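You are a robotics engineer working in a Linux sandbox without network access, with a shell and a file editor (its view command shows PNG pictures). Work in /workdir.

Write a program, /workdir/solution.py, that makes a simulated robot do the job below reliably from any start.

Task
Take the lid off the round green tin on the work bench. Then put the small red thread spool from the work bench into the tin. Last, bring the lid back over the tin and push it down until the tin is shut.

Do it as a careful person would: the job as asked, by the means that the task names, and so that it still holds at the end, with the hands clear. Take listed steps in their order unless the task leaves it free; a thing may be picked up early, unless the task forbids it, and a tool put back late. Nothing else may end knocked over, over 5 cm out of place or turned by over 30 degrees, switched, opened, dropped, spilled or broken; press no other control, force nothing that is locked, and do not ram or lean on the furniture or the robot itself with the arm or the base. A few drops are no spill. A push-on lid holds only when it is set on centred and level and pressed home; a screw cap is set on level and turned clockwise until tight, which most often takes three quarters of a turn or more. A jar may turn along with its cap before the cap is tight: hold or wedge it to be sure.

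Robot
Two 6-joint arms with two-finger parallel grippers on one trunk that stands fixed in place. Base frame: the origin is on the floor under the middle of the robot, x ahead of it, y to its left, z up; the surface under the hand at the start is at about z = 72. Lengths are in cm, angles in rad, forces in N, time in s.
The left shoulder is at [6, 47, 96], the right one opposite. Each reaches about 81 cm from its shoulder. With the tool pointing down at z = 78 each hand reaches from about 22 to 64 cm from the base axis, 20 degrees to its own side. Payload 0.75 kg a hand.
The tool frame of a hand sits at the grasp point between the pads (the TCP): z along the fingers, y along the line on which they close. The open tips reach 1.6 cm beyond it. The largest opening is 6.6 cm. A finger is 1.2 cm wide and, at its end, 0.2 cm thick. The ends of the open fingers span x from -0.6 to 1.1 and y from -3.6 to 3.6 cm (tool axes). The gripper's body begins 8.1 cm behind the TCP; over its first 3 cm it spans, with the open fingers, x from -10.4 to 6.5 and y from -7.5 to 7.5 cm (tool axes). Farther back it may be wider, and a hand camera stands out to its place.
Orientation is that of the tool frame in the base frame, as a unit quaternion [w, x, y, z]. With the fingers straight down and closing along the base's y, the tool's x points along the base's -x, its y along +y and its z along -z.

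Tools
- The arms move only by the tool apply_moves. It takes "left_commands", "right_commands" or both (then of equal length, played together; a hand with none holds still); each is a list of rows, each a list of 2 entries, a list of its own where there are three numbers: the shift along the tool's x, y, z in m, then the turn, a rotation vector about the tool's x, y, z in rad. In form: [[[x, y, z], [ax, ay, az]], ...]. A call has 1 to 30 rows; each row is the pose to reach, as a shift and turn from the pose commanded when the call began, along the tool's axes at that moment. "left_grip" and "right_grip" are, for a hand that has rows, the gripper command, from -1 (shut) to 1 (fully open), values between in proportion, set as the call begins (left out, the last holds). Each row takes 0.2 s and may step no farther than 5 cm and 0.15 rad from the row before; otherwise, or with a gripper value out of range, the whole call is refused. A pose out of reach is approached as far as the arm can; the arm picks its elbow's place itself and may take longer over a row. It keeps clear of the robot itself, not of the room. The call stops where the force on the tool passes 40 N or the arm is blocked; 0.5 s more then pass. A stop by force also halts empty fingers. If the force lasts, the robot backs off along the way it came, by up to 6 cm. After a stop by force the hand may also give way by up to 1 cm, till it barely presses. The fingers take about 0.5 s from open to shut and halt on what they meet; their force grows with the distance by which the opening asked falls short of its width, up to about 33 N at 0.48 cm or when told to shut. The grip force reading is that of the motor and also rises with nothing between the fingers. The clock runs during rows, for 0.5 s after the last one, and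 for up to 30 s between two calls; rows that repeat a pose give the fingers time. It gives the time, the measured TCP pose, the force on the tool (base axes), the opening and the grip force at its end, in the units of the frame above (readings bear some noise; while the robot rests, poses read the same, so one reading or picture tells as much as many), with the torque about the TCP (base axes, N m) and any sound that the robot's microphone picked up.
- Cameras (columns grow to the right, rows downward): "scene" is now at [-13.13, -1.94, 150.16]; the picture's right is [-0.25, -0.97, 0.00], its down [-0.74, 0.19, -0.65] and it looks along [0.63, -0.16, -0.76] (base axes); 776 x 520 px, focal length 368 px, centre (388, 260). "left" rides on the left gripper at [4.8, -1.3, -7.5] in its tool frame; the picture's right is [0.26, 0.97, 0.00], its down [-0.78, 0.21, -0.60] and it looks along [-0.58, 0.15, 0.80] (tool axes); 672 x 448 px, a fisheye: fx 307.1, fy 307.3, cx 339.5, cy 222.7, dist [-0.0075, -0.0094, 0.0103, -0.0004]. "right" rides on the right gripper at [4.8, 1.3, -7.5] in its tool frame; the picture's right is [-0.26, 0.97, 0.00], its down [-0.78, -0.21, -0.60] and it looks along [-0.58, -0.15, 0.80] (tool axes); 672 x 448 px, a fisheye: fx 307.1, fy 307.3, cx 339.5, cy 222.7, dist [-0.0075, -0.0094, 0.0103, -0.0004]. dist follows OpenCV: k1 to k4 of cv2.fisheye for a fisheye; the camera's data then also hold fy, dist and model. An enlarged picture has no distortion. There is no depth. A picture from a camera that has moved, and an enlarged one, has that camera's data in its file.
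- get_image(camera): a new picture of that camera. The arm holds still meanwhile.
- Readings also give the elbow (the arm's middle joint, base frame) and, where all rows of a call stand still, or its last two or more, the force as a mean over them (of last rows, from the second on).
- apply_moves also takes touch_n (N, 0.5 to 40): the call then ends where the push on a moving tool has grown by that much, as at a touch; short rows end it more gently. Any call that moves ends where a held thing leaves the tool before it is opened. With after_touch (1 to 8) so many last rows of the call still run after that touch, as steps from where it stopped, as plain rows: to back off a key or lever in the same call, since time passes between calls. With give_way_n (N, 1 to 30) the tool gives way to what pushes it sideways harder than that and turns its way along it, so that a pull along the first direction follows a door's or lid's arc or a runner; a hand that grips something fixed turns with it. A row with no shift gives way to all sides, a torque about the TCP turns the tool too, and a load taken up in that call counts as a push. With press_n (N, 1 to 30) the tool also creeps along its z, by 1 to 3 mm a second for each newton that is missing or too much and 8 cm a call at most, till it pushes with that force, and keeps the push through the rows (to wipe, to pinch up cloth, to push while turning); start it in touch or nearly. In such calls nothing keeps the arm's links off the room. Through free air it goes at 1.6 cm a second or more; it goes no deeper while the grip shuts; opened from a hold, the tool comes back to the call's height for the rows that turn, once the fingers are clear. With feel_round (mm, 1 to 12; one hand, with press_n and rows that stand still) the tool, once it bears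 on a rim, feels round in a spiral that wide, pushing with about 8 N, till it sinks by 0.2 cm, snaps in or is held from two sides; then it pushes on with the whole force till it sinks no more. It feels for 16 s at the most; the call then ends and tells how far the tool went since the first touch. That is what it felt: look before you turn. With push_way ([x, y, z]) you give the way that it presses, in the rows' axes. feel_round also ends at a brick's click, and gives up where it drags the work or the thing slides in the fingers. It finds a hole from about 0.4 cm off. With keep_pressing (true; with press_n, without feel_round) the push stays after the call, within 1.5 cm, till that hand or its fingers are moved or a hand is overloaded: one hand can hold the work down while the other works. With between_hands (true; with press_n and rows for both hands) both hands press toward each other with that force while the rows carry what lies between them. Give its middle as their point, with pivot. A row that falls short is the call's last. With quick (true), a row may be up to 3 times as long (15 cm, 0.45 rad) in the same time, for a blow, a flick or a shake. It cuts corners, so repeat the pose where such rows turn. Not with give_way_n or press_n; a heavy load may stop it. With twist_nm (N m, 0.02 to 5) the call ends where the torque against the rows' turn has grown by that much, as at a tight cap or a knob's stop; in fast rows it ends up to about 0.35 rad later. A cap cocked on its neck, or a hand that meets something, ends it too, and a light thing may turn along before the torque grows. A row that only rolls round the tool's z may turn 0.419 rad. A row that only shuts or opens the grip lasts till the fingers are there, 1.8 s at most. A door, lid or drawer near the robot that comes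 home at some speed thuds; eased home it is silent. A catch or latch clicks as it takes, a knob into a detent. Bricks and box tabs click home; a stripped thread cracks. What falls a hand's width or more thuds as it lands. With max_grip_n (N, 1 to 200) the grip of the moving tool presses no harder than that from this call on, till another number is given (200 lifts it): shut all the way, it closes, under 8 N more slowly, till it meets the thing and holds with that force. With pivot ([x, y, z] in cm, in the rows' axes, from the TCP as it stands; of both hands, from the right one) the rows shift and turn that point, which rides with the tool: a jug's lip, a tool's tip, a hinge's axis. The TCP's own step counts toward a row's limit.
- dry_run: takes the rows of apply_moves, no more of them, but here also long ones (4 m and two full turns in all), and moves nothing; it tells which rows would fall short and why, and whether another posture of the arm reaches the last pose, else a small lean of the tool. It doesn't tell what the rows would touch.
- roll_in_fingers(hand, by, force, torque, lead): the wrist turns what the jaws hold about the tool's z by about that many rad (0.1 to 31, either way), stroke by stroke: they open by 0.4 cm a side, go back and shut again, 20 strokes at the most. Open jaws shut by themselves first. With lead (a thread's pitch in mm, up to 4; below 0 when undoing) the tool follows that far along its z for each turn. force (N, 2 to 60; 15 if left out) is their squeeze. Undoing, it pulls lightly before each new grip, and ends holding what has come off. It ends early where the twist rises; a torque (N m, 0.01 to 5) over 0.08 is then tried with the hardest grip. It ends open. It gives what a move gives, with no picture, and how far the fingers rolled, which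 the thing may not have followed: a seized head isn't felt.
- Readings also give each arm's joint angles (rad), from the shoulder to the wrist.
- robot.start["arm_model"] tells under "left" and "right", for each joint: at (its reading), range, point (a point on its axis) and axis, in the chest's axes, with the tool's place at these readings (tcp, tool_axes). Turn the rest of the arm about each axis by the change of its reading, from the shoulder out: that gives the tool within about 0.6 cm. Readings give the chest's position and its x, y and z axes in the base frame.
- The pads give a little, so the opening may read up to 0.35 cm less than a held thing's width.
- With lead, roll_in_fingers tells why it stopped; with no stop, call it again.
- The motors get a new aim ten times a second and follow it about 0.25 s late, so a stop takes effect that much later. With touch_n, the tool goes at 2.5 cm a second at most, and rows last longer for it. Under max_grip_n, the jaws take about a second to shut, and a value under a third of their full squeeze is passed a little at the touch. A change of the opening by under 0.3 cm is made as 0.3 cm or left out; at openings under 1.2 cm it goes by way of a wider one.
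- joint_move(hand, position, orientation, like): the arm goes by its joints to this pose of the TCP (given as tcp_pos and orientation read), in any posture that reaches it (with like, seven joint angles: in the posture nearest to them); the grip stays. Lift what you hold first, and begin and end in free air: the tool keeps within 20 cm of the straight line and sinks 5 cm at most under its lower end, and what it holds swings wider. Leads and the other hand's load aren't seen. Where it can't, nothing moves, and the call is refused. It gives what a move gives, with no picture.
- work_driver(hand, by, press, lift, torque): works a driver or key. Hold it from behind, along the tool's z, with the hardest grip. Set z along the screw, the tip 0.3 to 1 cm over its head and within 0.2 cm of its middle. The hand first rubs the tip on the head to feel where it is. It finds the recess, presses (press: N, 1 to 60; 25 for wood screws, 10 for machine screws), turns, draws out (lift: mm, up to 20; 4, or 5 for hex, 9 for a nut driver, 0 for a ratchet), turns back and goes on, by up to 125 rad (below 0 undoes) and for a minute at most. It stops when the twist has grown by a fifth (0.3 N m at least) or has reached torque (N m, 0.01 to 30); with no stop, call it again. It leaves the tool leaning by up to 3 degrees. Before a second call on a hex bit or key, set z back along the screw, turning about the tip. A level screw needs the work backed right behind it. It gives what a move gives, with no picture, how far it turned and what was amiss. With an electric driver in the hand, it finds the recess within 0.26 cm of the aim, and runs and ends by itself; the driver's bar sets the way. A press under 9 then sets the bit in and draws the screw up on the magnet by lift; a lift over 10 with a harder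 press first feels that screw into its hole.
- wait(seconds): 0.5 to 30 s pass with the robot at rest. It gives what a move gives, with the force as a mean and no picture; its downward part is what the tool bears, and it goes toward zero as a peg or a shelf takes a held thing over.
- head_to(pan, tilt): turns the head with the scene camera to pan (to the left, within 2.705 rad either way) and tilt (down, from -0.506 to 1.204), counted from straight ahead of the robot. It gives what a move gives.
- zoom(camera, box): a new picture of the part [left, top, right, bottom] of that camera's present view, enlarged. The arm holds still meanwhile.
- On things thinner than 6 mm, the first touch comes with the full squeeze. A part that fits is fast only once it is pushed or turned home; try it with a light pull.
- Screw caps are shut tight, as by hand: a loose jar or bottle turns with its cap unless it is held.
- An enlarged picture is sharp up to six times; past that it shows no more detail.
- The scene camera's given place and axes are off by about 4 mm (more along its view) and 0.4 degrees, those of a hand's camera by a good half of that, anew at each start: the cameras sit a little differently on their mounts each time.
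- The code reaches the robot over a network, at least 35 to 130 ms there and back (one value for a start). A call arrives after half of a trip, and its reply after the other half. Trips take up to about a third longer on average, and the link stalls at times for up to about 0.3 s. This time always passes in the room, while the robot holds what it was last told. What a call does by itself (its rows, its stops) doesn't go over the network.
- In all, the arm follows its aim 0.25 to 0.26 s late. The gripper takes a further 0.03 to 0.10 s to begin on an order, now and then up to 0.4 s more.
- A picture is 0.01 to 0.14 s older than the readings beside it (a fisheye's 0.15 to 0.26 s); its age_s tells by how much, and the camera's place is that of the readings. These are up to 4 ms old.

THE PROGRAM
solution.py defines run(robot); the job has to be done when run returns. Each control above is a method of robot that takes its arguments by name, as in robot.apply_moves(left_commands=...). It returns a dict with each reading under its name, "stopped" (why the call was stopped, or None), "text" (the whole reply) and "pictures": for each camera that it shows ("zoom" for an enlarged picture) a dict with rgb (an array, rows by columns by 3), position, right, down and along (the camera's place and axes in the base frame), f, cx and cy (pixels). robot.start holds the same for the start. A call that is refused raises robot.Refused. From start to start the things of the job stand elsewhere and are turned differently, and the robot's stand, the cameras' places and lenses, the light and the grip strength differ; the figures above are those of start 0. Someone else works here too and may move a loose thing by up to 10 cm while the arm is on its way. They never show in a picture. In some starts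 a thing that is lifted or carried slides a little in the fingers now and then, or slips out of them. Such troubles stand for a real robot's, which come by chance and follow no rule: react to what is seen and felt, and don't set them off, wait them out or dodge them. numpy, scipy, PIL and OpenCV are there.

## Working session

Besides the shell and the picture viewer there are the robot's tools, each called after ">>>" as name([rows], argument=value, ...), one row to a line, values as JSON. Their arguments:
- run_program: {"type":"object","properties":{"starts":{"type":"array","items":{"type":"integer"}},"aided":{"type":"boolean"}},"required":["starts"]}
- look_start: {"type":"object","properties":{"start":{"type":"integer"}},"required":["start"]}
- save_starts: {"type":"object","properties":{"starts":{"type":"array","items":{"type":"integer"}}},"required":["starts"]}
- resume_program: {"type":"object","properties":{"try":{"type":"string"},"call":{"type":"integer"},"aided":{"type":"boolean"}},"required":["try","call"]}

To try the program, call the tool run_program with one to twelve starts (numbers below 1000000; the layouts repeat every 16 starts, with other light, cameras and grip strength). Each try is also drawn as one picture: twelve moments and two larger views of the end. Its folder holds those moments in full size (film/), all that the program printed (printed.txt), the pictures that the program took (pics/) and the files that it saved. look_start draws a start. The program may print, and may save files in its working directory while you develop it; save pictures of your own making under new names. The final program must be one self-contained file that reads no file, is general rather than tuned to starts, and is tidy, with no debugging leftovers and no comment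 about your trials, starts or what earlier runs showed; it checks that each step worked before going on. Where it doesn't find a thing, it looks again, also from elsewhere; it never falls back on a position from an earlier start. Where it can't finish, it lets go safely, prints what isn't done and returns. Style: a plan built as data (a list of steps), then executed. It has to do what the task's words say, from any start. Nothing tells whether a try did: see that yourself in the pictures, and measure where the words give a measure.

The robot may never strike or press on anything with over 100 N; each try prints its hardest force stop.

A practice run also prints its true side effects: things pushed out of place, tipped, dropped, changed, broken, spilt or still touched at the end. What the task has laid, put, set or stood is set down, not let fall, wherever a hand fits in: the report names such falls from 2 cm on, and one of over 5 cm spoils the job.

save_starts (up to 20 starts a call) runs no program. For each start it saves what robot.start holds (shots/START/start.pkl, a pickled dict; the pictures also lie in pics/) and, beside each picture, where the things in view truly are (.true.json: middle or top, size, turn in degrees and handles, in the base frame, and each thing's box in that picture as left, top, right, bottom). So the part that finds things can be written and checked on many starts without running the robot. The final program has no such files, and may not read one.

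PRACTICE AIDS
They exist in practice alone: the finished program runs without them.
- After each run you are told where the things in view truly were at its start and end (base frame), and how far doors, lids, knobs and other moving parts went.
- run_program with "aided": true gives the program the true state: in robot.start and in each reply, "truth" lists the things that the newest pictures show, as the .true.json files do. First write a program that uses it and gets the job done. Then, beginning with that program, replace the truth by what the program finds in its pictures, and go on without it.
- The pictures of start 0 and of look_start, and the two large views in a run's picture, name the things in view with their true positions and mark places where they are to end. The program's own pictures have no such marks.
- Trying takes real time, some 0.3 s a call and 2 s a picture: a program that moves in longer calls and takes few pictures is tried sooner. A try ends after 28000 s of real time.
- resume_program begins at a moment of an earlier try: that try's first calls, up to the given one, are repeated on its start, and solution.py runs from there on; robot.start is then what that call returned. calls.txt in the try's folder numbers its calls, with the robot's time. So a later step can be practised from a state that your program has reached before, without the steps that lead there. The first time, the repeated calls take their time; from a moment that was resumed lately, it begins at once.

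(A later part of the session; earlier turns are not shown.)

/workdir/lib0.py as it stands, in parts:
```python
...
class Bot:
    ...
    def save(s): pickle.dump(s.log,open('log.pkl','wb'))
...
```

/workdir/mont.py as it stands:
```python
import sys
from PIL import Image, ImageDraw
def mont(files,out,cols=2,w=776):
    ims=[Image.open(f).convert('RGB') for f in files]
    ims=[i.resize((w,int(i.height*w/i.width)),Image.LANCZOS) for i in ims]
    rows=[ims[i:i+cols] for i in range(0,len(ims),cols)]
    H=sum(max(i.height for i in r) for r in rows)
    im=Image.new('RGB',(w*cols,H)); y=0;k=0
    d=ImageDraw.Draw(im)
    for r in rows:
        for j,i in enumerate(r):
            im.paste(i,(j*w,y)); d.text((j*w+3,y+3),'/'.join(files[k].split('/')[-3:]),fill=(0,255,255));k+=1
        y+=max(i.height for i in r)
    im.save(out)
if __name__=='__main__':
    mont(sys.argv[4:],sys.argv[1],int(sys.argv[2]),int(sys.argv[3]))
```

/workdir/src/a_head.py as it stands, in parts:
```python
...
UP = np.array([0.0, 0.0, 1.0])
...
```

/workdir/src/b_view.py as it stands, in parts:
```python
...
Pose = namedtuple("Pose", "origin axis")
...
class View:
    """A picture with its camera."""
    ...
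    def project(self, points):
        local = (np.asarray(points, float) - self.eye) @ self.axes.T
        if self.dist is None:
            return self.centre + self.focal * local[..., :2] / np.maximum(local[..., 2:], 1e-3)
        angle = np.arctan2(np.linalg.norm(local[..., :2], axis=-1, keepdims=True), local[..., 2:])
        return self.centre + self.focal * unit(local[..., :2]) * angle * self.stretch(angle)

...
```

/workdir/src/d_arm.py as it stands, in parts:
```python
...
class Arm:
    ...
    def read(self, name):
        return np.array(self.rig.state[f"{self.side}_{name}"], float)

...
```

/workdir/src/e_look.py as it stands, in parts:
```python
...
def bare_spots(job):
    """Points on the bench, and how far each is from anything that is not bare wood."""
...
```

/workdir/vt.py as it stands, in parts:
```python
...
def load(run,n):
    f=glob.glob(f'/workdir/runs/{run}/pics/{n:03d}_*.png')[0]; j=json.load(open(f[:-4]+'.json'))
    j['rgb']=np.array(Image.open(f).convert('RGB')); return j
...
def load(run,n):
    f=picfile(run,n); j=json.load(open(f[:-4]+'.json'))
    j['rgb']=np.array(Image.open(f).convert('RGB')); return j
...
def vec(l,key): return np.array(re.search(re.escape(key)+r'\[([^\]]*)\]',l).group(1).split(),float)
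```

```bash
cd /workdir && cat > t10.py <<'E'
from vt import *
import types
exec(open('src/e_look.py').read())
ims=[]
for run in sys.argv[1:]:
    zs=[int(l.split()[0]) for l in open(f'/workdir/runs/{run}/calls.txt') if 'zoom' in l]
    ps=[(n,load(run,n)) for n in zs[:12]]; fmin=min(p['f'] for n,p in ps)
    n,p=[(n,p) for n,p in ps if p['f']==fmin][-1]; v=View(p)
    T=vec(open(f'runs/{run}/printed.txt').read(),' T')
    job=types.SimpleNamespace(rig=types.SimpleNamespace(enlarged=lambda *a:v),tin=Pose(T,UP))
    spots,room=bare_spots(job); im=np.clip(v.rgb,0,255).astype(np.uint8).copy()
    for u,r in zip(v.project(spots),room):
        if 0<r<1.2 or 4.5<r<5.5 or r>12: cv2.circle(im,tuple(u.round().astype(int)),1,(255,0,255) if r<2 else (0,0,255) if r<6 else (0,200,0),-1)
    ims.append(im[60:460])
Image.fromarray(np.vstack([np.hstack(ims[i:i+2]) for i in range(0,len(ims),2)])).save('/tmp/m.png')
E
python3 t10.py 011_start1 011_start2 011_start3 010_start0
```

```text
(no output)
```

View /tmp/m.png

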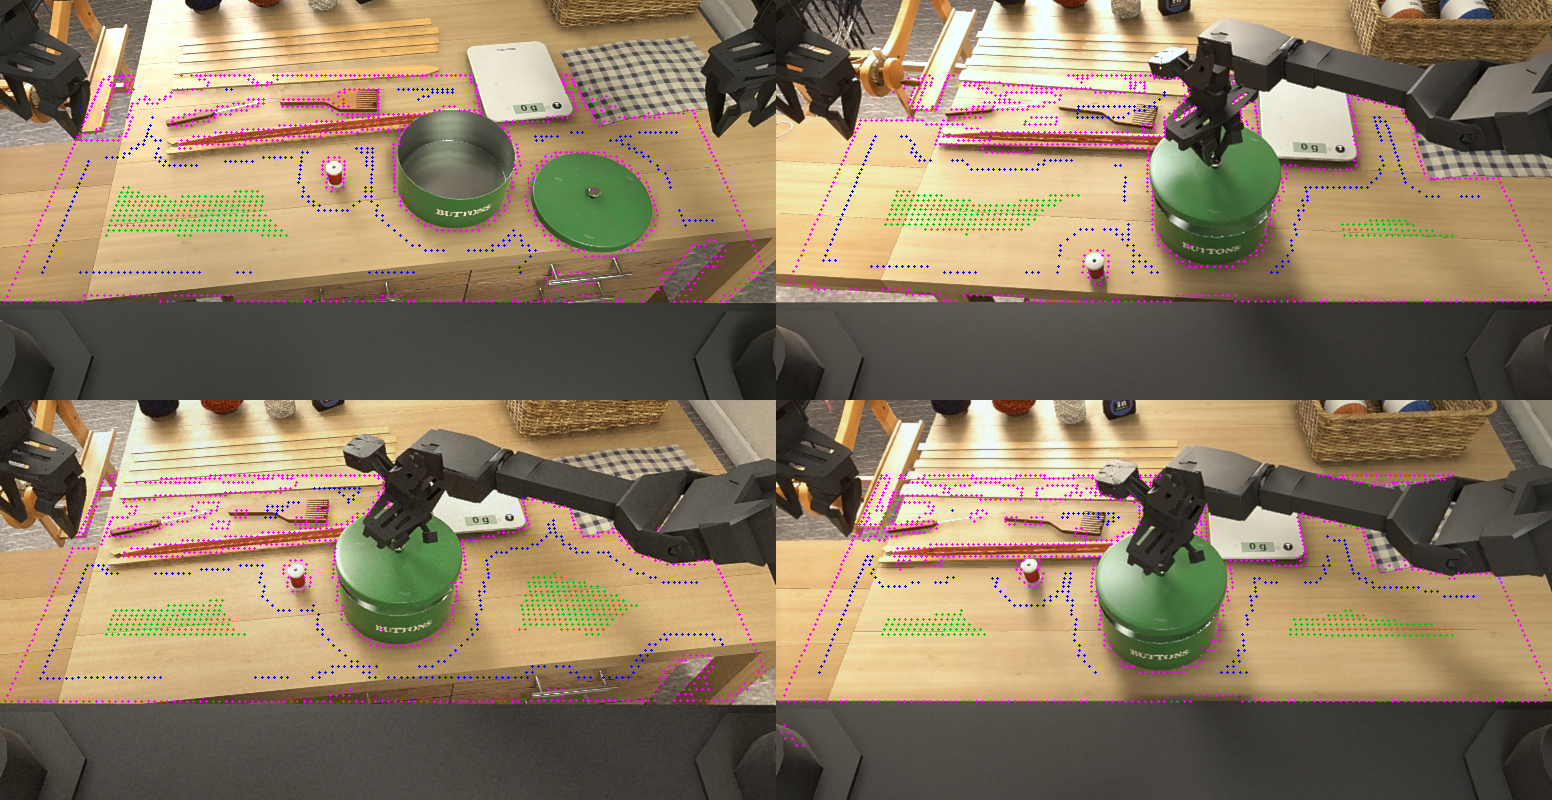

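```bash
cd /workdir && for s in 3 2 4; do echo "### $s"; sed -n '/== grip_lid/,/== lift_lid/p' runs/011_start$s/printed.txt | grep -A3 -E "grip r.* o [12]\." | grep -v == | cut -c1-200 | sed 's/ S\[[^]]*\]\/[0-9]*//; s/ F \[[^]]*\]//'; sed -n '/== locate_lid/,/== release/p' runs/011_start$s/printed.txt | sed -n '/== lift_lid/,$p' | head -19| cut -c1-200 | sed 's/ S\[[^]]*\]\/[0-9]*//; s/ F \[[^]]*\]//; s/ o [0-9.]* //; s/ t [0-9.]* //'; done
```

```text
### 3
    16 grip r t 19.9 p [44.01 -1.02 83.21] ld [ 0  0  1 -6 -3  1] o 2.01  heard: pop L[43.5  -0.9  79.12]/0 T[43.5 -0.9 72. ]/0
  * find_lid hand 0.4 [44.24 -2.85 78.74] tilt [-1.32 -5.67] 0.1s
  * find_lid hand 0.77 [43.35 -1.78 79.37] tilt [-0.44 -0.48] 0.6s
  * fit_tin scene 0.91 [43.09 -1.19 72.  ] tilt [0. 0.] 0.0s
--
    72 grip r t 91.8 p [ 38.18 -24.11  76.31] ld [  0 -18   0   0  -7  -2] o 2.01  L[ 37.7  -23.9   72.02]/0 T[43.3 -1.1 72. ]/0
  * find_lid hand 0.84 [ 37.66 -24.42  72.37] tilt [1.23 0.58] 0.3s
== lift_lid
    74 move rp [ 38.06 -24.13  78.69] e [-0.17 -0.05 -0.12] ld [  0 -20  -6  -4   4   4] L[ 37.5  -24.    74.42]/0 T[43.3 -1.1 72. ]/0
    75 move rp [ 38.14 -24.18  87.19] e [-0.1  -0.14 -0.08] ld [  1 -18  -8  -5   8   6] L[ 37.6  -24.1   82.92]/0 T[43.3 -1.1 72. ]/0
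  * find_lid hand 0.0 None 0.1s
  * find_lid hand 0.53 [ 36.82 -23.98  83.14] tilt [-0.35  5.94] 0.8s
== bring_lid_over_tin
    77 move rp [44.55 -2.58 86.39] e [ 0.01 -0.2  -0.59] ld [ 3 12  0  7  1 -7] L[44.   -2.3  82.12]/5 T[43.3 -1.1 72. ]/0
  * find_lid hand 0.83 [44.   -2.61 82.45] tilt [ 3.22 -3.46] 0.2s
  * fit_tin scene 0.93 [42.89 -1.44 72.  ] tilt [0. 0.] 0.0s
    80 move rp [43.53 -1.79 86.43] e [ 0.11  0.03 -0.5 ] ld [  4 -26   8  -5  -1   4] L[43.1  -1.6  82.02]/3 T[43.3 -1.1 72. ]/0
  * find_lid hand 0.81 [43.12 -2.23 82.45] tilt [-0.71 -1.08] 0.4s
  * fit_tin scene 0.87 [42.89 -1.45 72.  ] tilt [0. 0.] 0.0s
== push_lid_home
    83 nudge rp [43.56 -1.52 85.71] e [0.01 0.14 0.15] ld [ 0 20  0  3 -5 -1] L[43.1  -1.3  81.32]/4 T[43.3 -1.1 72. ]/0
    84 nudge rp [43.49 -1.73 85.45] e [-0.07 -0.12 -0.1 ] ld [ 0 18  0 -4  5  1] L[43.   -1.6  81.02]/3 T[43.3 -1.1 72. ]/0
    85 nudge rp [43.6  -1.63 85.59] e [ 0.05 -0.01  0.04] ld [ 0 -1  2  2 -9  0] L[43.1  -1.5  81.22]/3 T[43.3 -1.1 72. ]/0
    86 nudge rp [43.71 -1.42 84.97] e [0.15 0.22 0.13] ld [ 2 21  0  2  4  0] L[43.2  -1.2  80.62]/4 T[43.3 -1.1 72. ]/0
    87 nudge rp [43.63 -1.61 84.41] e [ 0.04 -0.02  0.21] ld [ 0 24  0 -1  5  1] L[43.2  -1.4  80.02]/6 T[43.3 -1.1 72. ]/0
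    88 nudge rp [43.79 -1.49 84.04] e [0.21 0.11 0.39] ld [ 2 22  3  7 -8  0] L[43.3  -1.3  79.62]/4 T[43.3 -1.1 72. ]/0
### 2
    17 grip r t 23.0 p [40.56 -7.38 83.1 ] ld [  0 -21   1  -4  -7  -1] o 2.0  heard: pop L[39.4  -7.6  79.12]/0 T[39.4 -7.5 72. ]/0
  * find_lid hand 0.88 [39.96 -7.82 79.42] tilt [0.89 2.65] 0.3s
  * fit_tin scene 0.95 [39.33 -7.56 72.  ] tilt [0. 0.] 0.0s
--
    71 grip r t 95.2 p [ 37.36 -30.64  76.15] ld [  0 -18   0   1   5   3] o 1.94  L[ 36.6  -30.6   72.02]/0 T[39.2 -7.8 72. ]/0
  * find_lid hand 0.9 [ 36.84 -30.67  72.3 ] tilt [1.05 1.32] 0.4s
--
    102 grip r t 135.9 p [39.96 -7.71 83.19] ld [ 1 19 -1  4  6  1] o 1.94  L[39.3  -7.5  79.22]/0 T[39.3 -7.5 72. ]/0
  * find_lid hand 0.86 [39.67 -7.75 79.52] tilt [0.34 1.83] 0.2s
== lift_lid
    73 move rp [ 37.35 -30.63  78.63] e [-0.06 -0.05 -0.02] ld [  0 -19  -6   1   6   3] L[ 36.6  -30.6   74.52]/0 T[39.2 -7.8 72. ]/0
    74 move rp [ 37.42 -30.4   87.26] e [-0.09  0.03  0.11] ld [  4 -18  -5   4   5  -2] L[ 36.6  -30.3   83.12]/0 T[39.2 -7.8 72. ]/0
  * find_lid hand 0.74 [ 36.9  -30.44  83.42] tilt [1.49 1.39] 0.4s
== bring_lid_over_tin
    76 move rp [40.28 -7.92 86.29] e [ 0.02 -0.26 -0.56] ld [ 3 13 -6  1  3 -6] L[39.4  -8.   82.12]/2 T[39.2 -7.8 72. ]/0
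  * find_lid hand 0.87 [39.81 -8.26 82.46] tilt [0.99 3.79] 0.3s
  * fit_tin scene 0.98 [39.11 -7.84 72.  ] tilt [0. 0.] 0.0s
== push_lid_home
    79 nudge rp [40.38 -7.62 85.32] e [ 0.15  0.06 -0.13] ld [ 0 18  0  7 -3  0] L[39.5  -7.7  81.22]/2 T[39.2 -7.8 72. ]/0
    80 nudge rp [40.07 -7.78 85.3 ] e [-0.22 -0.13 -0.14] ld [  0 -21   0   3   3   1] L[39.1  -7.8  81.22]/2 T[39.2 -7.8 72. ]/0
    81 nudge rp [40.31 -7.78 85.32] e [ 0.06 -0.13 -0.13] ld [  0 -21   0  -1  -8   0] L[39.4  -7.8  81.22]/2 T[39.2 -7.8 72. ]/0
    82 nudge rp [40.3  -7.66 85.29] e [ 0.06  0.03 -0.16] ld [  0 -19  -2   5   5   0] L[39.4  -7.7  81.22]/2 T[39.2 -7.8 72. ]/0
    83 nudge rp [40.22 -7.74 84.6 ] e [-0.02  0.01 -0.01] ld [ 0 18  0 -1  1 -2] L[39.3  -7.8  80.42]/2 T[39.2 -7.8 72. ]/0
    84 nudge rp [40.26 -7.68 83.78] e [-0.    0.05 -0.15] ld [ -2  13   9  -1 -12   0] L[39.3  -7.8  79.62]/3 T[39.2 -7.8 72. ]/0
    85 nudge rp [40.24 -7.69 83.38] e [-0.02  0.03  0.27] ld [ 0 23  0 -5 -8 -2] L[39.3  -7.7  79.22]/0 T[39.3 -7.8 72. ]/0
    86 nudge rp [40.3  -7.63 83.26] e [0.05 0.08 0.55] ld [  0  31   1   1 -14  -1] heard: snap L[39.4  -7.7  79.12]/0 T[39.4 -7.7 72. ]/0
== release_lid
== locate_lid
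### 4
    17 grip r t 22.5 p [41.01 -2.68 82.87] ld [  1 -21   0  -4  -6   0] o 1.87  heard: pop L[40.7  -3.3  79.12]/0 T[40.7 -3.3 72. ]/0
  * find_lid hand 0.93 [40.69 -2.66 79.36] tilt [ 0.68 -1.89] 0.3s
  * fit_tin scene 0.93 [40.68 -3.47 72.  ] tilt [0. 0.] 0.0s
--
    73 grip r t 96.8 p [ 39.61 -26.8   76.12] ld [  0 -17   0   1  -5  -1] o 1.99  L[ 38.8  -27.3   72.02]/0 T[40.6 -3.5 72. ]/0
  * find_lid hand 1.0 [ 39.04 -26.86  72.14] tilt [-0.15 -1.39] 0.4s
== lift_lid
    75 move rp [ 39.43 -26.93  78.41] e [-0.17 -0.07 -0.21] ld [ -1 -22  -4  -3   3   2] L[ 38.6  -27.5   74.32]/1 T[40.6 -3.5 72. ]/0
    76 move rp [ 39.28 -27.35  87.1 ] e [-0.13 -0.21 -0.06] ld [ -4 -17  -8  -1   7   2] L[ 38.5  -28.    83.02]/1 T[40.6 -3.5 72. ]/0
  * find_lid hand 0.8 [ 38.65 -27.47  83.13] tilt [ 0.55 -0.52] 0.4s
== bring_lid_over_tin
    78 move rp [40.97 -2.74 86.45] e [-0.16  0.01 -0.49] ld [ 2 14 -4  7  4 -6] L[40.5  -3.7  82.32]/1 T[40.6 -3.5 72. ]/0
  * find_lid hand 0.98 [40.37 -3.06 82.44] tilt [ 0.52 -1.62] 0.2s
  * fit_tin scene 0.93 [40.54 -3.67 72.  ] tilt [0. 0.] 0.0s
== push_lid_home
    81 nudge rp [41.42 -2.45 85.51] e [ 0.3   0.19 -0.07] ld [ 0 17  3 -2 -2  0] L[40.9  -3.3  81.32]/1 T[40.6 -3.5 72. ]/0
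    82 nudge rp [41.07 -2.79 85.55] e [-0.13 -0.22 -0.01] ld [  0 -20   2   6   0  -3] L[40.6  -3.8  81.42]/1 T[40.6 -3.5 72. ]/0
    83 nudge rp [41.32 -2.5  85.74] e [0.17 0.13 0.17] ld [ 0  0  3  6 -5  0] L[40.8  -3.4  81.52]/1 T[40.6 -3.5 72. ]/0
    84 nudge rp [41.11 -2.6  85.43] e [-0.08 -0.   -0.13] ld [ 0 18  0  5  7  0] L[40.6  -3.6  81.22]/1 T[40.6 -3.5 72. ]/0
    85 nudge rp [41.25 -2.47 84.74] e [0.09 0.06 0.04] ld [ 0 19  0  0 -4  0] L[40.7  -3.4  80.62]/1 T[40.6 -3.5 72. ]/0
    86 nudge rp [41.29 -2.42 83.92] e [ 0.12  0.11 -0.09] ld [ 0 15  1  7  0  0] L[40.7  -3.4  79.72]/4 T[40.6 -3.5 72. ]/0
    87 nudge rp [41.26 -2.39 83.73] e [0.08 0.13 0.54] ld [ 0 28  2 -1 -9  0] L[40.7  -3.4  79.62]/3 T[40.6 -3.5 72. ]/0
  * find_lid hand 0.96 [40.61 -2.77 79.75] tilt [ 3.61 -0.12] 0.3s
    89 nudge rp [41.24 -2.49 83.74] e [-0.03 -0.13 -0.24] ld [  0 -21   1   1   5   0] L[40.7  -3.5  79.62]/3 T[40.6 -3.5 72. ]/0
    90 nudge rp [40.91 -2.71 83.7 ] e [-0.01 -0.11 -0.21] ld [  0 -21   0   6   6   0] L[40.3  -3.7  79.62]/3 T[40.3 -3.7 72. ]/0
```

```bash
cd /workdir && ls && cat build.sh && wc -l src/*.py && cat src/a_head.py src/b_view.py
```

```text
an1.py
an2.py
build.sh
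exp.py
lib0.py
mont.py
pics
runs
shots
solution.py
src
start0
summ.py
t1.py
t10.py
t2.py
t3.py
t4.py
t5.py
t6.py
t7.py
t8.py
t9.py
vt.py
#!/bin/bash
cd /workdir/src
cat a_head.py b_view.py c1_green.py c2_spool.py d_arm.py e_look.py f_steps.py g_plan.py $@ > ../solution.py
cd ..; python3 -c "exec(open('solution.py').read())"; wc -l solution.py
   56 src/a_head.py
  136 src/b_view.py
  161 src/c1_green.py
  100 src/c2_spool.py
  192 src/d_arm.py
  135 src/e_look.py
  350 src/f_steps.py
   70 src/g_plan.py
    1 src/st2.py
   55 src/x_dbg.py
 1256 total
"""Open the green tin, put the red thread spool into it and push the lid home again.

Lengths are in cm and angles in rad. A "pose" of a round thing is its origin and its axis.
"""
import re
from collections import namedtuple

import cv2
import numpy as np
from scipy.optimize import least_squares
from scipy.spatial.transform import Rotation

UP = np.array([0.0, 0.0, 1.0])
BENCH_Z = 72.0


class Setback(Exception):
    """A step did not work out; the plan may take it up again."""


# ---------------------------------------------------------------- geometry

def unit(v):
    v = np.asarray(v, float)
    return v / np.maximum(np.linalg.norm(v, axis=-1, keepdims=True), 1e-12)


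def norm(v):
    return float(np.linalg.norm(v))


def turn(rotvec):
    return Rotation.from_rotvec(rotvec).as_matrix()


def rotvec_of(matrix):
    return Rotation.from_matrix(matrix).as_rotvec()


def angle_between(a, b):
    return float(np.arctan2(norm(np.cross(a, b)), np.dot(a, b)))


def swing(a, b):
    """The shortest turn that takes direction a to direction b."""
    return turn(unit(np.cross(a, b)) * angle_between(a, b))


def at_height(point, z):
    return np.array([point[0], point[1], z])


def tool_axes(heading, lean=0.0):
    """Fingers down, the camera behind them as seen along heading, the tips leaning ahead."""
    return turn(UP * heading) @ turn([0.0, -lean, 0.0]) @ np.diag([-1.0, 1.0, -1.0])


# ---------------------------------------------------------------- pictures

Pose = namedtuple("Pose", "origin axis")
Fit = namedtuple("Fit", "pose score")

# Outlines as (radius, height) along the axis, from the origin in the middle of the underside.
TIN_RADIUS, TIN_HEIGHT, TIN_FLOOR = 9.8, 8.5, 0.15
TIN_SHAPE = [(9.7, 0.0), (TIN_RADIUS, 0.12), (TIN_RADIUS, TIN_HEIGHT)]
LID_RADIUS, LID_SEAT, KNOB_HEIGHT, KNOB_WIDTH = 10.1, 7.1, 3.15, 2.0
LID_SHAPE = [(LID_RADIUS, 0.0), (LID_RADIUS, 1.25), (10.02, 1.45), (9.85, 1.55)]
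SPOOL_RADIUS, SPOOL_HEIGHT, THREAD_RADIUS, FLANGE = 1.4, 4.3, 1.27, 0.5
WOOD = np.array([1.2, 1.0, 0.7])


def along(pose, height):
    return pose.origin + height * pose.axis


def rings(pose, shape, count):
    """Points on the circles of a round shape, one row of points for each circle."""
    angles = np.linspace(0, 2 * np.pi, count, endpoint=False)
    side = unit(np.cross(pose.axis, [0.6, 0.1, 0.79] if abs(pose.axis[2]) < 0.3 else [1.0, 0.0, 0.0]))
    circle = np.outer(np.cos(angles), side) + np.outer(np.sin(angles), np.cross(pose.axis, side))
    return np.array([along(pose, height) + radius * circle for radius, height in shape])


def blur(image, sigma):
    return cv2.GaussianBlur(image, (0, 0), sigma)


def ramp(values, low, high):
    return np.clip((values - low) / (high - low), 0.0, 1.0)


def greenness(rgb):
    """About -0.1 on wood, 0 on grey and 0.3 on the green paint."""
    return np.minimum(1.1 * rgb[..., 1] - rgb[..., 0], 0.92 * rgb[..., 1] - rgb[..., 2]) / (rgb[..., 1] + 15)


def greyness(rgb):
    """About -0.1 on wood and paint, and 0.2 on bare steel."""
    return rgb[..., 2] / (rgb[..., :2].max(-1) + 1) - 0.68


def redness(rgb):
    """About 0.07 on wood and 0.5 on the thread."""
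    return (rgb[..., 0] - rgb[..., 1:].max(-1)) / (rgb.sum(-1) + 30)


def darkness(rgb):
    """1 on the dull dark grey of the robot itself."""
    top = rgb.max(-1)
    return (1 - ramp(top, 95, 125)) * (1 - ramp((top - rgb.min(-1)) / (top + 25), 0.2, 0.3))


def balanced(rgb):
    """The picture without its colour cast, going by the wood in it."""
    rgb = np.asarray(rgb, np.float32)
    some = rgb[::3, ::3].reshape(-1, 3)
    warmth = 1 - some[:, 2] / (some[:, 0] + 1)
    wood = some[(some[:, 0] > 130) & (some[:, 0] < 250) & (some[:, 0] > some[:, 1]) & (np.abs(warmth - 0.48) < 0.14)]
    if len(wood) < 0.03 * len(some):
        return rgb
    return rgb * np.clip(WOOD / np.median(wood / wood[:, 1:2], 0), 0.9, 1.1).astype(np.float32)


class View:
    """A picture with its camera."""

    def __init__(self, picture, balance=True):
        self.rgb = balanced(picture["rgb"]) if balance else picture["rgb"]
        self.eye = np.array(picture["position"], float)
        self.axes = np.array([picture["right"], picture["down"], picture["along"]], float)
        self.focal = np.array([picture["f"], picture.get("fy", picture["f"])], float)
        self.centre = np.array([picture["cx"], picture["cy"]], float) - 0.5
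        self.dist = picture["dist"] if picture.get("model") == "fisheye" else None
        self.size = np.array(self.rgb.shape[1::-1])

    def stretch(self, angle):
        return 1 + sum(k * angle ** (2 * i + 2) for i, k in enumerate(self.dist))

    def project(self, points):
        local = (np.asarray(points, float) - self.eye) @ self.axes.T
        if self.dist is None:
            return self.centre + self.focal * local[..., :2] / np.maximum(local[..., 2:], 1e-3)
        angle = np.arctan2(np.linalg.norm(local[..., :2], axis=-1, keepdims=True), local[..., 2:])
        return self.centre + self.focal * unit(local[..., :2]) * angle * self.stretch(angle)

    def rays(self, pixels):
        flat = (np.asarray(pixels, float) - self.centre) / self.focal
        radius = np.linalg.norm(flat, axis=-1, keepdims=True)
        angle = np.arctan(radius)
        if self.dist is not None:
            angle = radius
            for _ in range(5):
                angle = radius / self.stretch(angle)
        return np.concatenate([unit(flat) * np.sin(angle), np.cos(angle)], -1) @ self.axes

    def on_level(self, pixels, z):
        """Where the rays through these pixels meet the height z."""
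        rays = self.rays(pixels)
        return self.eye + rays * (z - self.eye[2]) / np.minimum(rays[..., 2:], -1e-3)

    def scale(self, point):
        """Pixels for a centimetre at that point."""
        way = np.asarray(point) - self.eye
        return self.focal[0] / (norm(way) if self.dist is not None else max(way @ self.axes[2], 1.0))

    def shows(self, pixels, margin=2):
        return np.all((pixels >= margin) & (pixels <= self.size - 1 - margin), axis=-1)

    @staticmethod
    def sample(image, pixels):
        """The values of an image at a table of pixels."""
        pixels = np.clip(pixels, -1e4, 1e4).astype(np.float32)
        return cv2.remap(image, pixels[..., 0], pixels[..., 1], cv2.INTER_LINEAR, borderMode=cv2.BORDER_REPLICATE)

    def outline(self, pose, shape, count=160):
        """Evenly spread points in space that make the silhouette of a convex round shape."""
        points = rings(pose, shape, 120).reshape(-1, 3)
        local = (points - self.eye) @ swing(unit(points.mean(0) - self.eye), UP).T
        flat = (1e3 * local[:, :2] / np.maximum(local[:, 2:], 0.1)).astype(np.float32)
        hull = points[cv2.convexHull(flat, returnPoints=False)[:, 0]]
        hull = np.vstack([hull, hull[:1]])
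        run = np.r_[0, np.cumsum(np.linalg.norm(np.diff(self.project(hull), axis=0), axis=1))]
        stations = np.linspace(0, run[-1], count, endpoint=False)
        return np.column_stack([np.interp(stations, run, column) for column in hull.T])

    def cover(self, pose, shape, grow=0.0):
        """Mask of the pixels that a round shape covers."""
        mask = np.zeros(self.rgb.shape[:2], np.uint8)
        edge = self.project(self.outline(pose, [(radius + grow, height) for radius, height in shape], 60))
        cv2.fillPoly(mask, [np.clip(edge, -1e4, 1e4).round().astype(np.int32)], 1)
        return mask > 0
```

```bash
cd /workdir && cat src/c1_green.py src/c2_spool.py
```

```text
# ---------------------------------------------------------------- finding the lid and the tin

def outward(pixels, inside):
    """Unit normals of a closed curve, pointing away from a pixel within it."""
    tangent = unit(np.roll(pixels, -1, 0) - np.roll(pixels, 1, 0))
    normals = np.column_stack([tangent[:, 1], -tangent[:, 0]])
    return normals * np.sign(((pixels - inside) * normals).sum(1, keepdims=True))


def find_edges(view, pixels, normals, steel, reach):
    """Where the green (or the steel) ends along each normal, whether that is in open view, and whether it is clear."""
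    step, gap = 0.5, 7
    offsets = np.arange(-reach - gap * step, reach + gap * step + 0.01, step)
    tangents = normals[:, ::-1] * [1, -1]
    lines = pixels[:, None] + offsets[None, :, None] * normals[:, None]
    colours = np.mean([view.sample(view.rgb, lines + k * tangents[:, None]) for k in (-1.5, -0.5, 0.5, 1.5)], 0)
    colours = cv2.GaussianBlur(colours, (9, 1), 1.5)
    change = np.linalg.norm(colours[:, gap + 1:1 - gap] - colours[:, gap - 1:-1 - gap], axis=-1)
    tint = np.where(steel[:, None], greyness(colours), greenness(colours))
    inner, outer = tint[:, :-2 * gap], tint[:, 2 * gap:]
    drop = ramp(inner - outer, 0.04, 0.2) * ramp(inner, -0.02, 0.06) * (1 - 0.8 * ramp(outer, 0.1, 0.25))
    merit = change * drop * np.exp(-0.5 * (offsets[gap:-gap] / reach) ** 2)
    rows, best = np.arange(len(pixels)), np.clip(merit.argmax(1), 1, change.shape[1] - 2)
    before, peak, after = (change[rows, best + k] for k in (-1, 0, 1))
    fine = np.clip(0.5 * (before - after) / np.minimum(before - 2 * peak + after, -1e-3), -1, 1)
    edges = pixels + (offsets[gap + best] + step * fine)[:, None] * normals
    in_view = (darkness(colours[rows, best + 2 * gap]) < 0.5) & view.shows(edges, 5)
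    return edges, in_view, in_view & (merit[rows, best] > 3)


def fit_edges(view, pose, edges_of, free, reach, knob=None):
    """Draw a pose onto the edges in a picture. The score is the share of edge points in view that agree.

    edges_of(pose) gives points in space, their normals in the picture and which of them lie on steel.
    Of x, y, z and two tilts the first `free` are fitted; knob is the pixel at which the lid's knob is seen.
    """
    scale, start = view.scale(pose.origin), pose

    def moved(x):
        x = np.r_[x, np.zeros(6 - free)]
        return pose.origin + x[:3], turn(x[3:] / 10)

    for share in (1.0, 0.6, 0.3, 0.15, 0.0):
        span = max(share * reach * scale, 2.5)
        points, normals, steel = edges_of(pose)
        edges, in_view, clear = find_edges(view, view.project(points), normals, steel, span)
        if clear.sum() < 15:
            return Fit(start, 0.0)
        arms, normals, edges = points[clear] - pose.origin, normals[clear], edges[clear]

        def misses(x):
            origin, spin = moved(x)
            miss = ((view.project(origin + arms @ spin.T) - edges) * normals).sum(1)
            if knob is not None:
                miss = np.r_[miss, np.tile(0.3 * (view.project(origin + KNOB_HEIGHT * spin @ pose.axis) - knob), 12)]
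            return np.r_[miss, 0.5 * x]

        x = least_squares(misses, np.zeros(free), loss="cauchy", f_scale=max(0.2 * span, 0.6), max_nfev=15).x
        agree = np.abs(misses(x)[:len(arms)]) < 1.0
        origin, spin = moved(x)
        pose = Pose(origin, spin @ pose.axis)
    return Fit(pose, float(agree.sum() / max(in_view.sum(), 0.35 * len(points))))


def fit_lid(view, pose, free):
    def edges_of(pose):
        points = view.outline(pose, LID_SHAPE, 240)
        return points, outward(view.project(points), view.project(along(pose, 0.7))), np.zeros(len(points), bool)
    return fit_edges(view, pose, edges_of, free, 1.0, knob_middle(view, pose))


def fit_tin(view, pose, free, rim, reach=1.0):
    """Fit the foot of the tin, which a lid never hides, or else all of it with its open rim."""
    def edges_of(pose):
        body, mouth = view.outline(pose, TIN_SHAPE, 240), rings(pose, TIN_SHAPE[-1:], 200)[0]
        points = np.vstack([body, mouth])
        normals = np.vstack([outward(view.project(body), view.project(along(pose, TIN_HEIGHT / 2))),
                             outward(view.project(mouth), view.project(along(pose, TIN_HEIGHT)))])
        steel = np.arange(len(points)) >= len(body)
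        used = np.where(steel, rim, (points - pose.origin) @ pose.axis < (LID_SEAT if rim else 2.0))
        used |= used.sum() < 30
        return points[used], normals[used], steel[used]
    return fit_edges(view, pose, edges_of, free, reach)


def knob_pixels(view, scale):
    """Pixels in spots of a knob's size that green surrounds at least in part, the clearest first."""
    shrink = min(1.0, 8.0 / scale)
    green = ramp(greenness(blur(view.rgb, 0.8)), 0.08, 0.22).astype(np.float32)
    small = cv2.resize(green, None, fx=shrink, fy=shrink, interpolation=cv2.INTER_AREA)
    distance = np.hypot(*np.mgrid[-13:14, -13:14]) / (scale * shrink)
    ring, core = (distance > 1.0) & (distance < 1.5), distance < 0.8
    merit = cv2.filter2D(small, -1, (ring / ring.sum() - 1.5 * core / core.sum()).astype(np.float32))
    peaks = np.argwhere((merit > 0.22) & (merit == cv2.dilate(merit, np.ones((9, 9)))))
    return [(peak[::-1] + 0.5) / shrink - 0.5 for peak in sorted(peaks, key=lambda peak: -merit[tuple(peak)])[:6]]


def knob_middle(view, lid):
    """The pixel of the knob's middle, going mainly by its near edge: fingers and glare often hide the rest."""
    knob = along(lid, KNOB_HEIGHT)
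    sight = unit(view.eye - knob)
    near = unit(sight * (sight @ lid.axis) - lid.axis + 1e-3 * view.axes[1])
    angles = np.linspace(0, 2 * np.pi, 48, endpoint=False)
    spokes = np.outer(np.cos(angles), near) + np.outer(np.sin(angles), np.cross(sight, near))
    radii = np.arange(0.4, 1.6, 0.02)
    plain = greenness(view.sample(blur(view.rgb, 0.8), view.project(knob + spokes[:, None] * radii[:, None]))) < 0.15
    ends = plain.any(1) & ~plain[:, -1]
    if ends.sum() < 8:
        return view.project(knob)
    edge = radii[len(radii) - 1 - plain[ends, ::-1].argmax(1), None] * np.column_stack([np.cos(angles), np.sin(angles)])[ends]
    half_axes = 0.97 * np.array([np.sqrt(0.3 + 0.7 * (sight @ lid.axis) ** 2), 1.0])
    weight = np.where(np.cos(angles[ends]) > -0.1, 1.0, 0.3)
    x = least_squares(lambda x: weight * (np.linalg.norm((edge - x) / half_axes, axis=1) - 1), np.zeros(2),
                      loss="cauchy", f_scale=0.06).x
    return view.project(knob + x[0] * near + x[1] * np.cross(sight, near))


def find_lid(view, near, heights, axes, free=5):
    """The lid whose knob is in view, tried with the knob at these heights and the lid along these axes."""
    scale = view.scale(near)
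    green = ramp(greenness(blur(view.rgb, max(0.15 * scale, 0.8))), 0.0, 0.12).astype(np.float32)
    robot = darkness(blur(view.rgb, 1.0)).astype(np.float32)
    probes = np.array([rings(Pose(-KNOB_HEIGHT * axis, axis), [(9.2, 1.1), (11.1, 0.6)], 40) for axis in axes])
    guesses = []
    for pixel in knob_pixels(view, scale):
        for z in heights:
            knob = view.on_level(pixel, z)
            inner, outer = np.moveaxis(view.project(knob + probes), 1, 0)
            within, beyond = view.sample(green, inner), view.sample(green, outer)
            telling = view.shows(outer) * (1 - view.sample(robot, outer))
            merit = (telling * (within * (1 - beyond) - 2 * (1 - within))).mean(1)
            merit -= knob[2] + probes[:, 1, :, 2].min(1) < BENCH_Z - 2.0
            best = merit.argmax()
            guesses.append((merit[best], Pose(knob - KNOB_HEIGHT * axes[best], axes[best])))
    guesses.sort(key=lambda guess: -guess[0])
    fits = [fit_lid(view, pose, free) for merit, pose in guesses[:4] if merit > 0.05]
    return max(fits, key=lambda fit: fit.score, default=Fit(None, 0.0))


def find_tin(view, near, span, lid):
    """The tin that stands within span of a point, going by its green wall and leaving the lid out."""
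    smooth = blur(view.rgb, 1.0)
    unknown = (darkness(smooth) > 0.5) | view.cover(lid, LID_SHAPE, 0.3)
    vote = np.where(unknown, 0, 2 * ramp(greenness(smooth), -0.02, 0.1) - 1).astype(np.float32)
    steps = np.arange(-span, span + 0.1, 0.7)
    places = at_height(near, BENCH_Z) + np.stack(np.meshgrid(steps, steps, [0.0]), -1).reshape(-1, 3)
    facing = np.arctan2(*(view.eye - places)[:, 1::-1].T)[:, None] + np.linspace(-1.15, 1.15, 15)
    spokes = np.stack([np.cos(facing), np.sin(facing), np.zeros_like(facing)], -1)
    merit = 0
    for weight, radius, height in ((1.5, TIN_RADIUS, 1.0), (1, TIN_RADIUS, 2.5), (1, TIN_RADIUS, 6.3), (-1.5, 10.6, 0)):
        pixels = view.project(places[:, None] + radius * spokes + height * UP)
        merit = merit + weight * (view.sample(vote, pixels) * view.shows(pixels)).mean(1)
    return fit_tin(view, Pose(places[merit.argmax()], UP), 2, False) if merit.max() > 2.0 else Fit(None, 0.0)


def tilted_axes(axis, most, step):
    """Directions spread over a cone round an axis."""
    grid = np.arange(-np.floor(most / step), np.floor(most / step) + 1) * step
    return np.array([swing(UP, axis) @ turn([a, b, 0]) @ UP for a in grid for b in grid if np.hypot(a, b) <= most])


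# ---------------------------------------------------------------- finding the spool

def close_up(view, point, half=4.6, scale=7.0):
    """A small undistorted view aimed at a point, with so many pixels for a centimetre there."""
    distance, size = norm(point - view.eye), int(2 * half * scale)
    right, down, ahead = view.axes @ swing(view.axes[2], unit(point - view.eye)).T
    offsets = (np.arange(size) + 0.5 - size / 2) / scale
    pixels = view.project(point + offsets[None, :, None] * right + offsets[:, None, None] * down)
    rgb = view.sample(blur(view.rgb, max(0.4 * view.scale(point) / scale, 0.3)), pixels)
    return View(dict(rgb=rgb * view.shows(pixels)[..., None], position=view.eye, right=right, down=down, along=ahead,
                     f=scale * distance, cx=size / 2, cy=size / 2), balance=False)


def draw_spool(view, pose, grid, softness):
    """How much of each pixel is thread and how much is flange, for a spool with its middle at the origin."""
    if pose.axis @ (view.eye - pose.origin) < 0:
        pose = Pose(pose.origin, -pose.axis)
    end, core = SPOOL_HEIGHT / 2, SPOOL_HEIGHT / 2 - FLANGE
    circles = view.project(rings(pose, [(SPOOL_RADIUS, -end + 0.1), (SPOOL_RADIUS, -core), (THREAD_RADIUS, -core),
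                                        (THREAD_RADIUS, core), (SPOOL_RADIUS, core), (SPOOL_RADIUS, end - 0.1)], 32))
    way = circles[-1].mean(0) - circles[0].mean(0)
    angles = np.arctan2(way[1], way[0]) + np.linspace(0, 2 * np.pi, 20, endpoint=False)
    normals = np.array([np.cos(angles), np.sin(angles)], np.float32)
    heights = normals.T @ grid
    bounds = (circles.reshape(3, -1, 2) @ normals).max(1).astype(np.float32)
    far, thread, near = (0.5 - 0.5 * np.tanh((heights - bound[:, None]).max(0) / softness) for bound in bounds)
    return thread * (1 - near), near + far * (1 - thread) * (1 - near)


def fit_spool(view, guesses, rise, tip):
    """The best fit from several poses that share a place; rise and tip say how far height and tilt may be off."""
    view = close_up(view, guesses[0].origin)
    rgb = view.rgb.reshape(-1, 3)
    grid = np.indices(view.rgb.shape[:2])[::-1].reshape(2, -1).astype(np.float32)
    red = ramp(redness(rgb), 0.1, 0.32)
    white = ramp(rgb.min(1) / (rgb.max(1) + 10), 0.55, 0.8) * ramp(rgb.max(1), 90, 140)
    seen = 1 - darkness(rgb)
    ground = np.average(white, weights=seen + 1e-6)

    def refine(guess, softness, steps, x):
        across = unit(np.cross(guess.axis, [0.0, 0.0, 1.0] if abs(guess.axis[2]) < 0.7 else [1.0, 0.0, 0.0]))
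        pivots = np.array([across, np.cross(guess.axis, across)])
        stiffness = np.array([0.05, 0.05, 1 / rise, 0.1 / tip, 0.1 / tip if abs(guess.axis[2]) > 0.7 else 0.05])

        def pose_at(x):
            return Pose(guess.origin + x[:3], turn(0.1 * x[3:] @ pivots) @ guess.axis)

        def misses(x):
            thread, flange = draw_spool(view, pose_at(x), grid, softness)
            pale = flange + ground * (1 - flange - thread)
            return np.r_[seen * (thread - red), 0.8 * seen * (pale - white), 1.5 * stiffness * x]

        for _ in range(steps):
            miss = misses(x)
            slope = np.array([(misses(x + 0.03 * way) - miss) / 0.03 for way in np.eye(5)])
            x = x - np.clip(np.linalg.solve(slope @ slope.T + 0.5 * np.eye(5), slope @ miss), -0.8, 0.8)
        return norm(misses(x)), x, pose_at(x)

    rough = [(*refine(guess, 2.5, 4, np.zeros(5)), guess) for guess in guesses]
    _, _, pose = min((refine(guess, 1.0, 6, x) for _, x, _, guess in sorted(rough, key=lambda r: r[0])[:2]),
                     key=lambda result: result[0])
    thread, flange = draw_spool(view, pose, grid, 1.0)
    halo = sum(draw_spool(view, pose, grid, 5.0)) > 0.1
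    overlap = (seen * halo * np.minimum(thread, red)).sum() / ((seen * halo * np.maximum(thread, red)).sum() + 5)
    paleness = (seen * flange * white).sum() / ((seen * flange).sum() + 5)
    return Fit(pose, float(overlap * min(1.0, paleness / 0.55)))


def resting_spools(view, pixel, floor):
    """The ways in which a spool may stand or lie on a level, its thread seen at a pixel."""
    upright = Pose(at_height(view.on_level(pixel, floor + 1.3), floor + SPOOL_HEIGHT / 2), UP)
    middle = view.on_level(pixel, floor + SPOOL_RADIUS)
    return [upright] + [Pose(middle, np.array([np.cos(a), np.sin(a), 0.0])) for a in np.arange(4) * np.pi / 4]


def find_spool(view, near, span, rise, tip):
    """The red blob within span of a point that looks most like the spool."""
    red, blobs = redness(blur(view.rgb, 0.8)), []
    for level in (0.15, 0.22, 0.3, 0.4, 0.48):
        _, _, stats, middles = cv2.connectedComponentsWithStats((red > level).astype(np.uint8))
        for (_, _, width, height, area), pixel in zip(stats[1:], middles[1:]):
            place = view.on_level(pixel, BENCH_Z + 1.4)
            scale = view.scale(place)
            likely = 0.25 < area / scale ** 2 < 16 and max(width, height) < 6 * scale and norm((place - near)[:2]) < span
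            if likely and all(norm(pixel - other) > scale for _, other in blobs):
                column, row = pixel.round().astype(int)
                around = view.rgb[max(row - int(3 * scale), 0):row + int(3 * scale) + 1,
                                  max(column - int(3 * scale), 0):column + int(3 * scale) + 1]
                pale = np.mean(around.min(-1) > 0.7 * around.max(-1) + 5)
                blobs.append((red[row, column] + min(pale, 0.1) * 3, pixel))
    best = Fit(None, 0.0)
    for _, pixel in sorted(blobs, key=lambda blob: -blob[0])[:6]:
        fit = fit_spool(view, resting_spools(view, pixel, BENCH_Z), rise, tip)
        if fit.score > best.score:
            best = fit
        if best.score > 0.7:
            break
    return best
```

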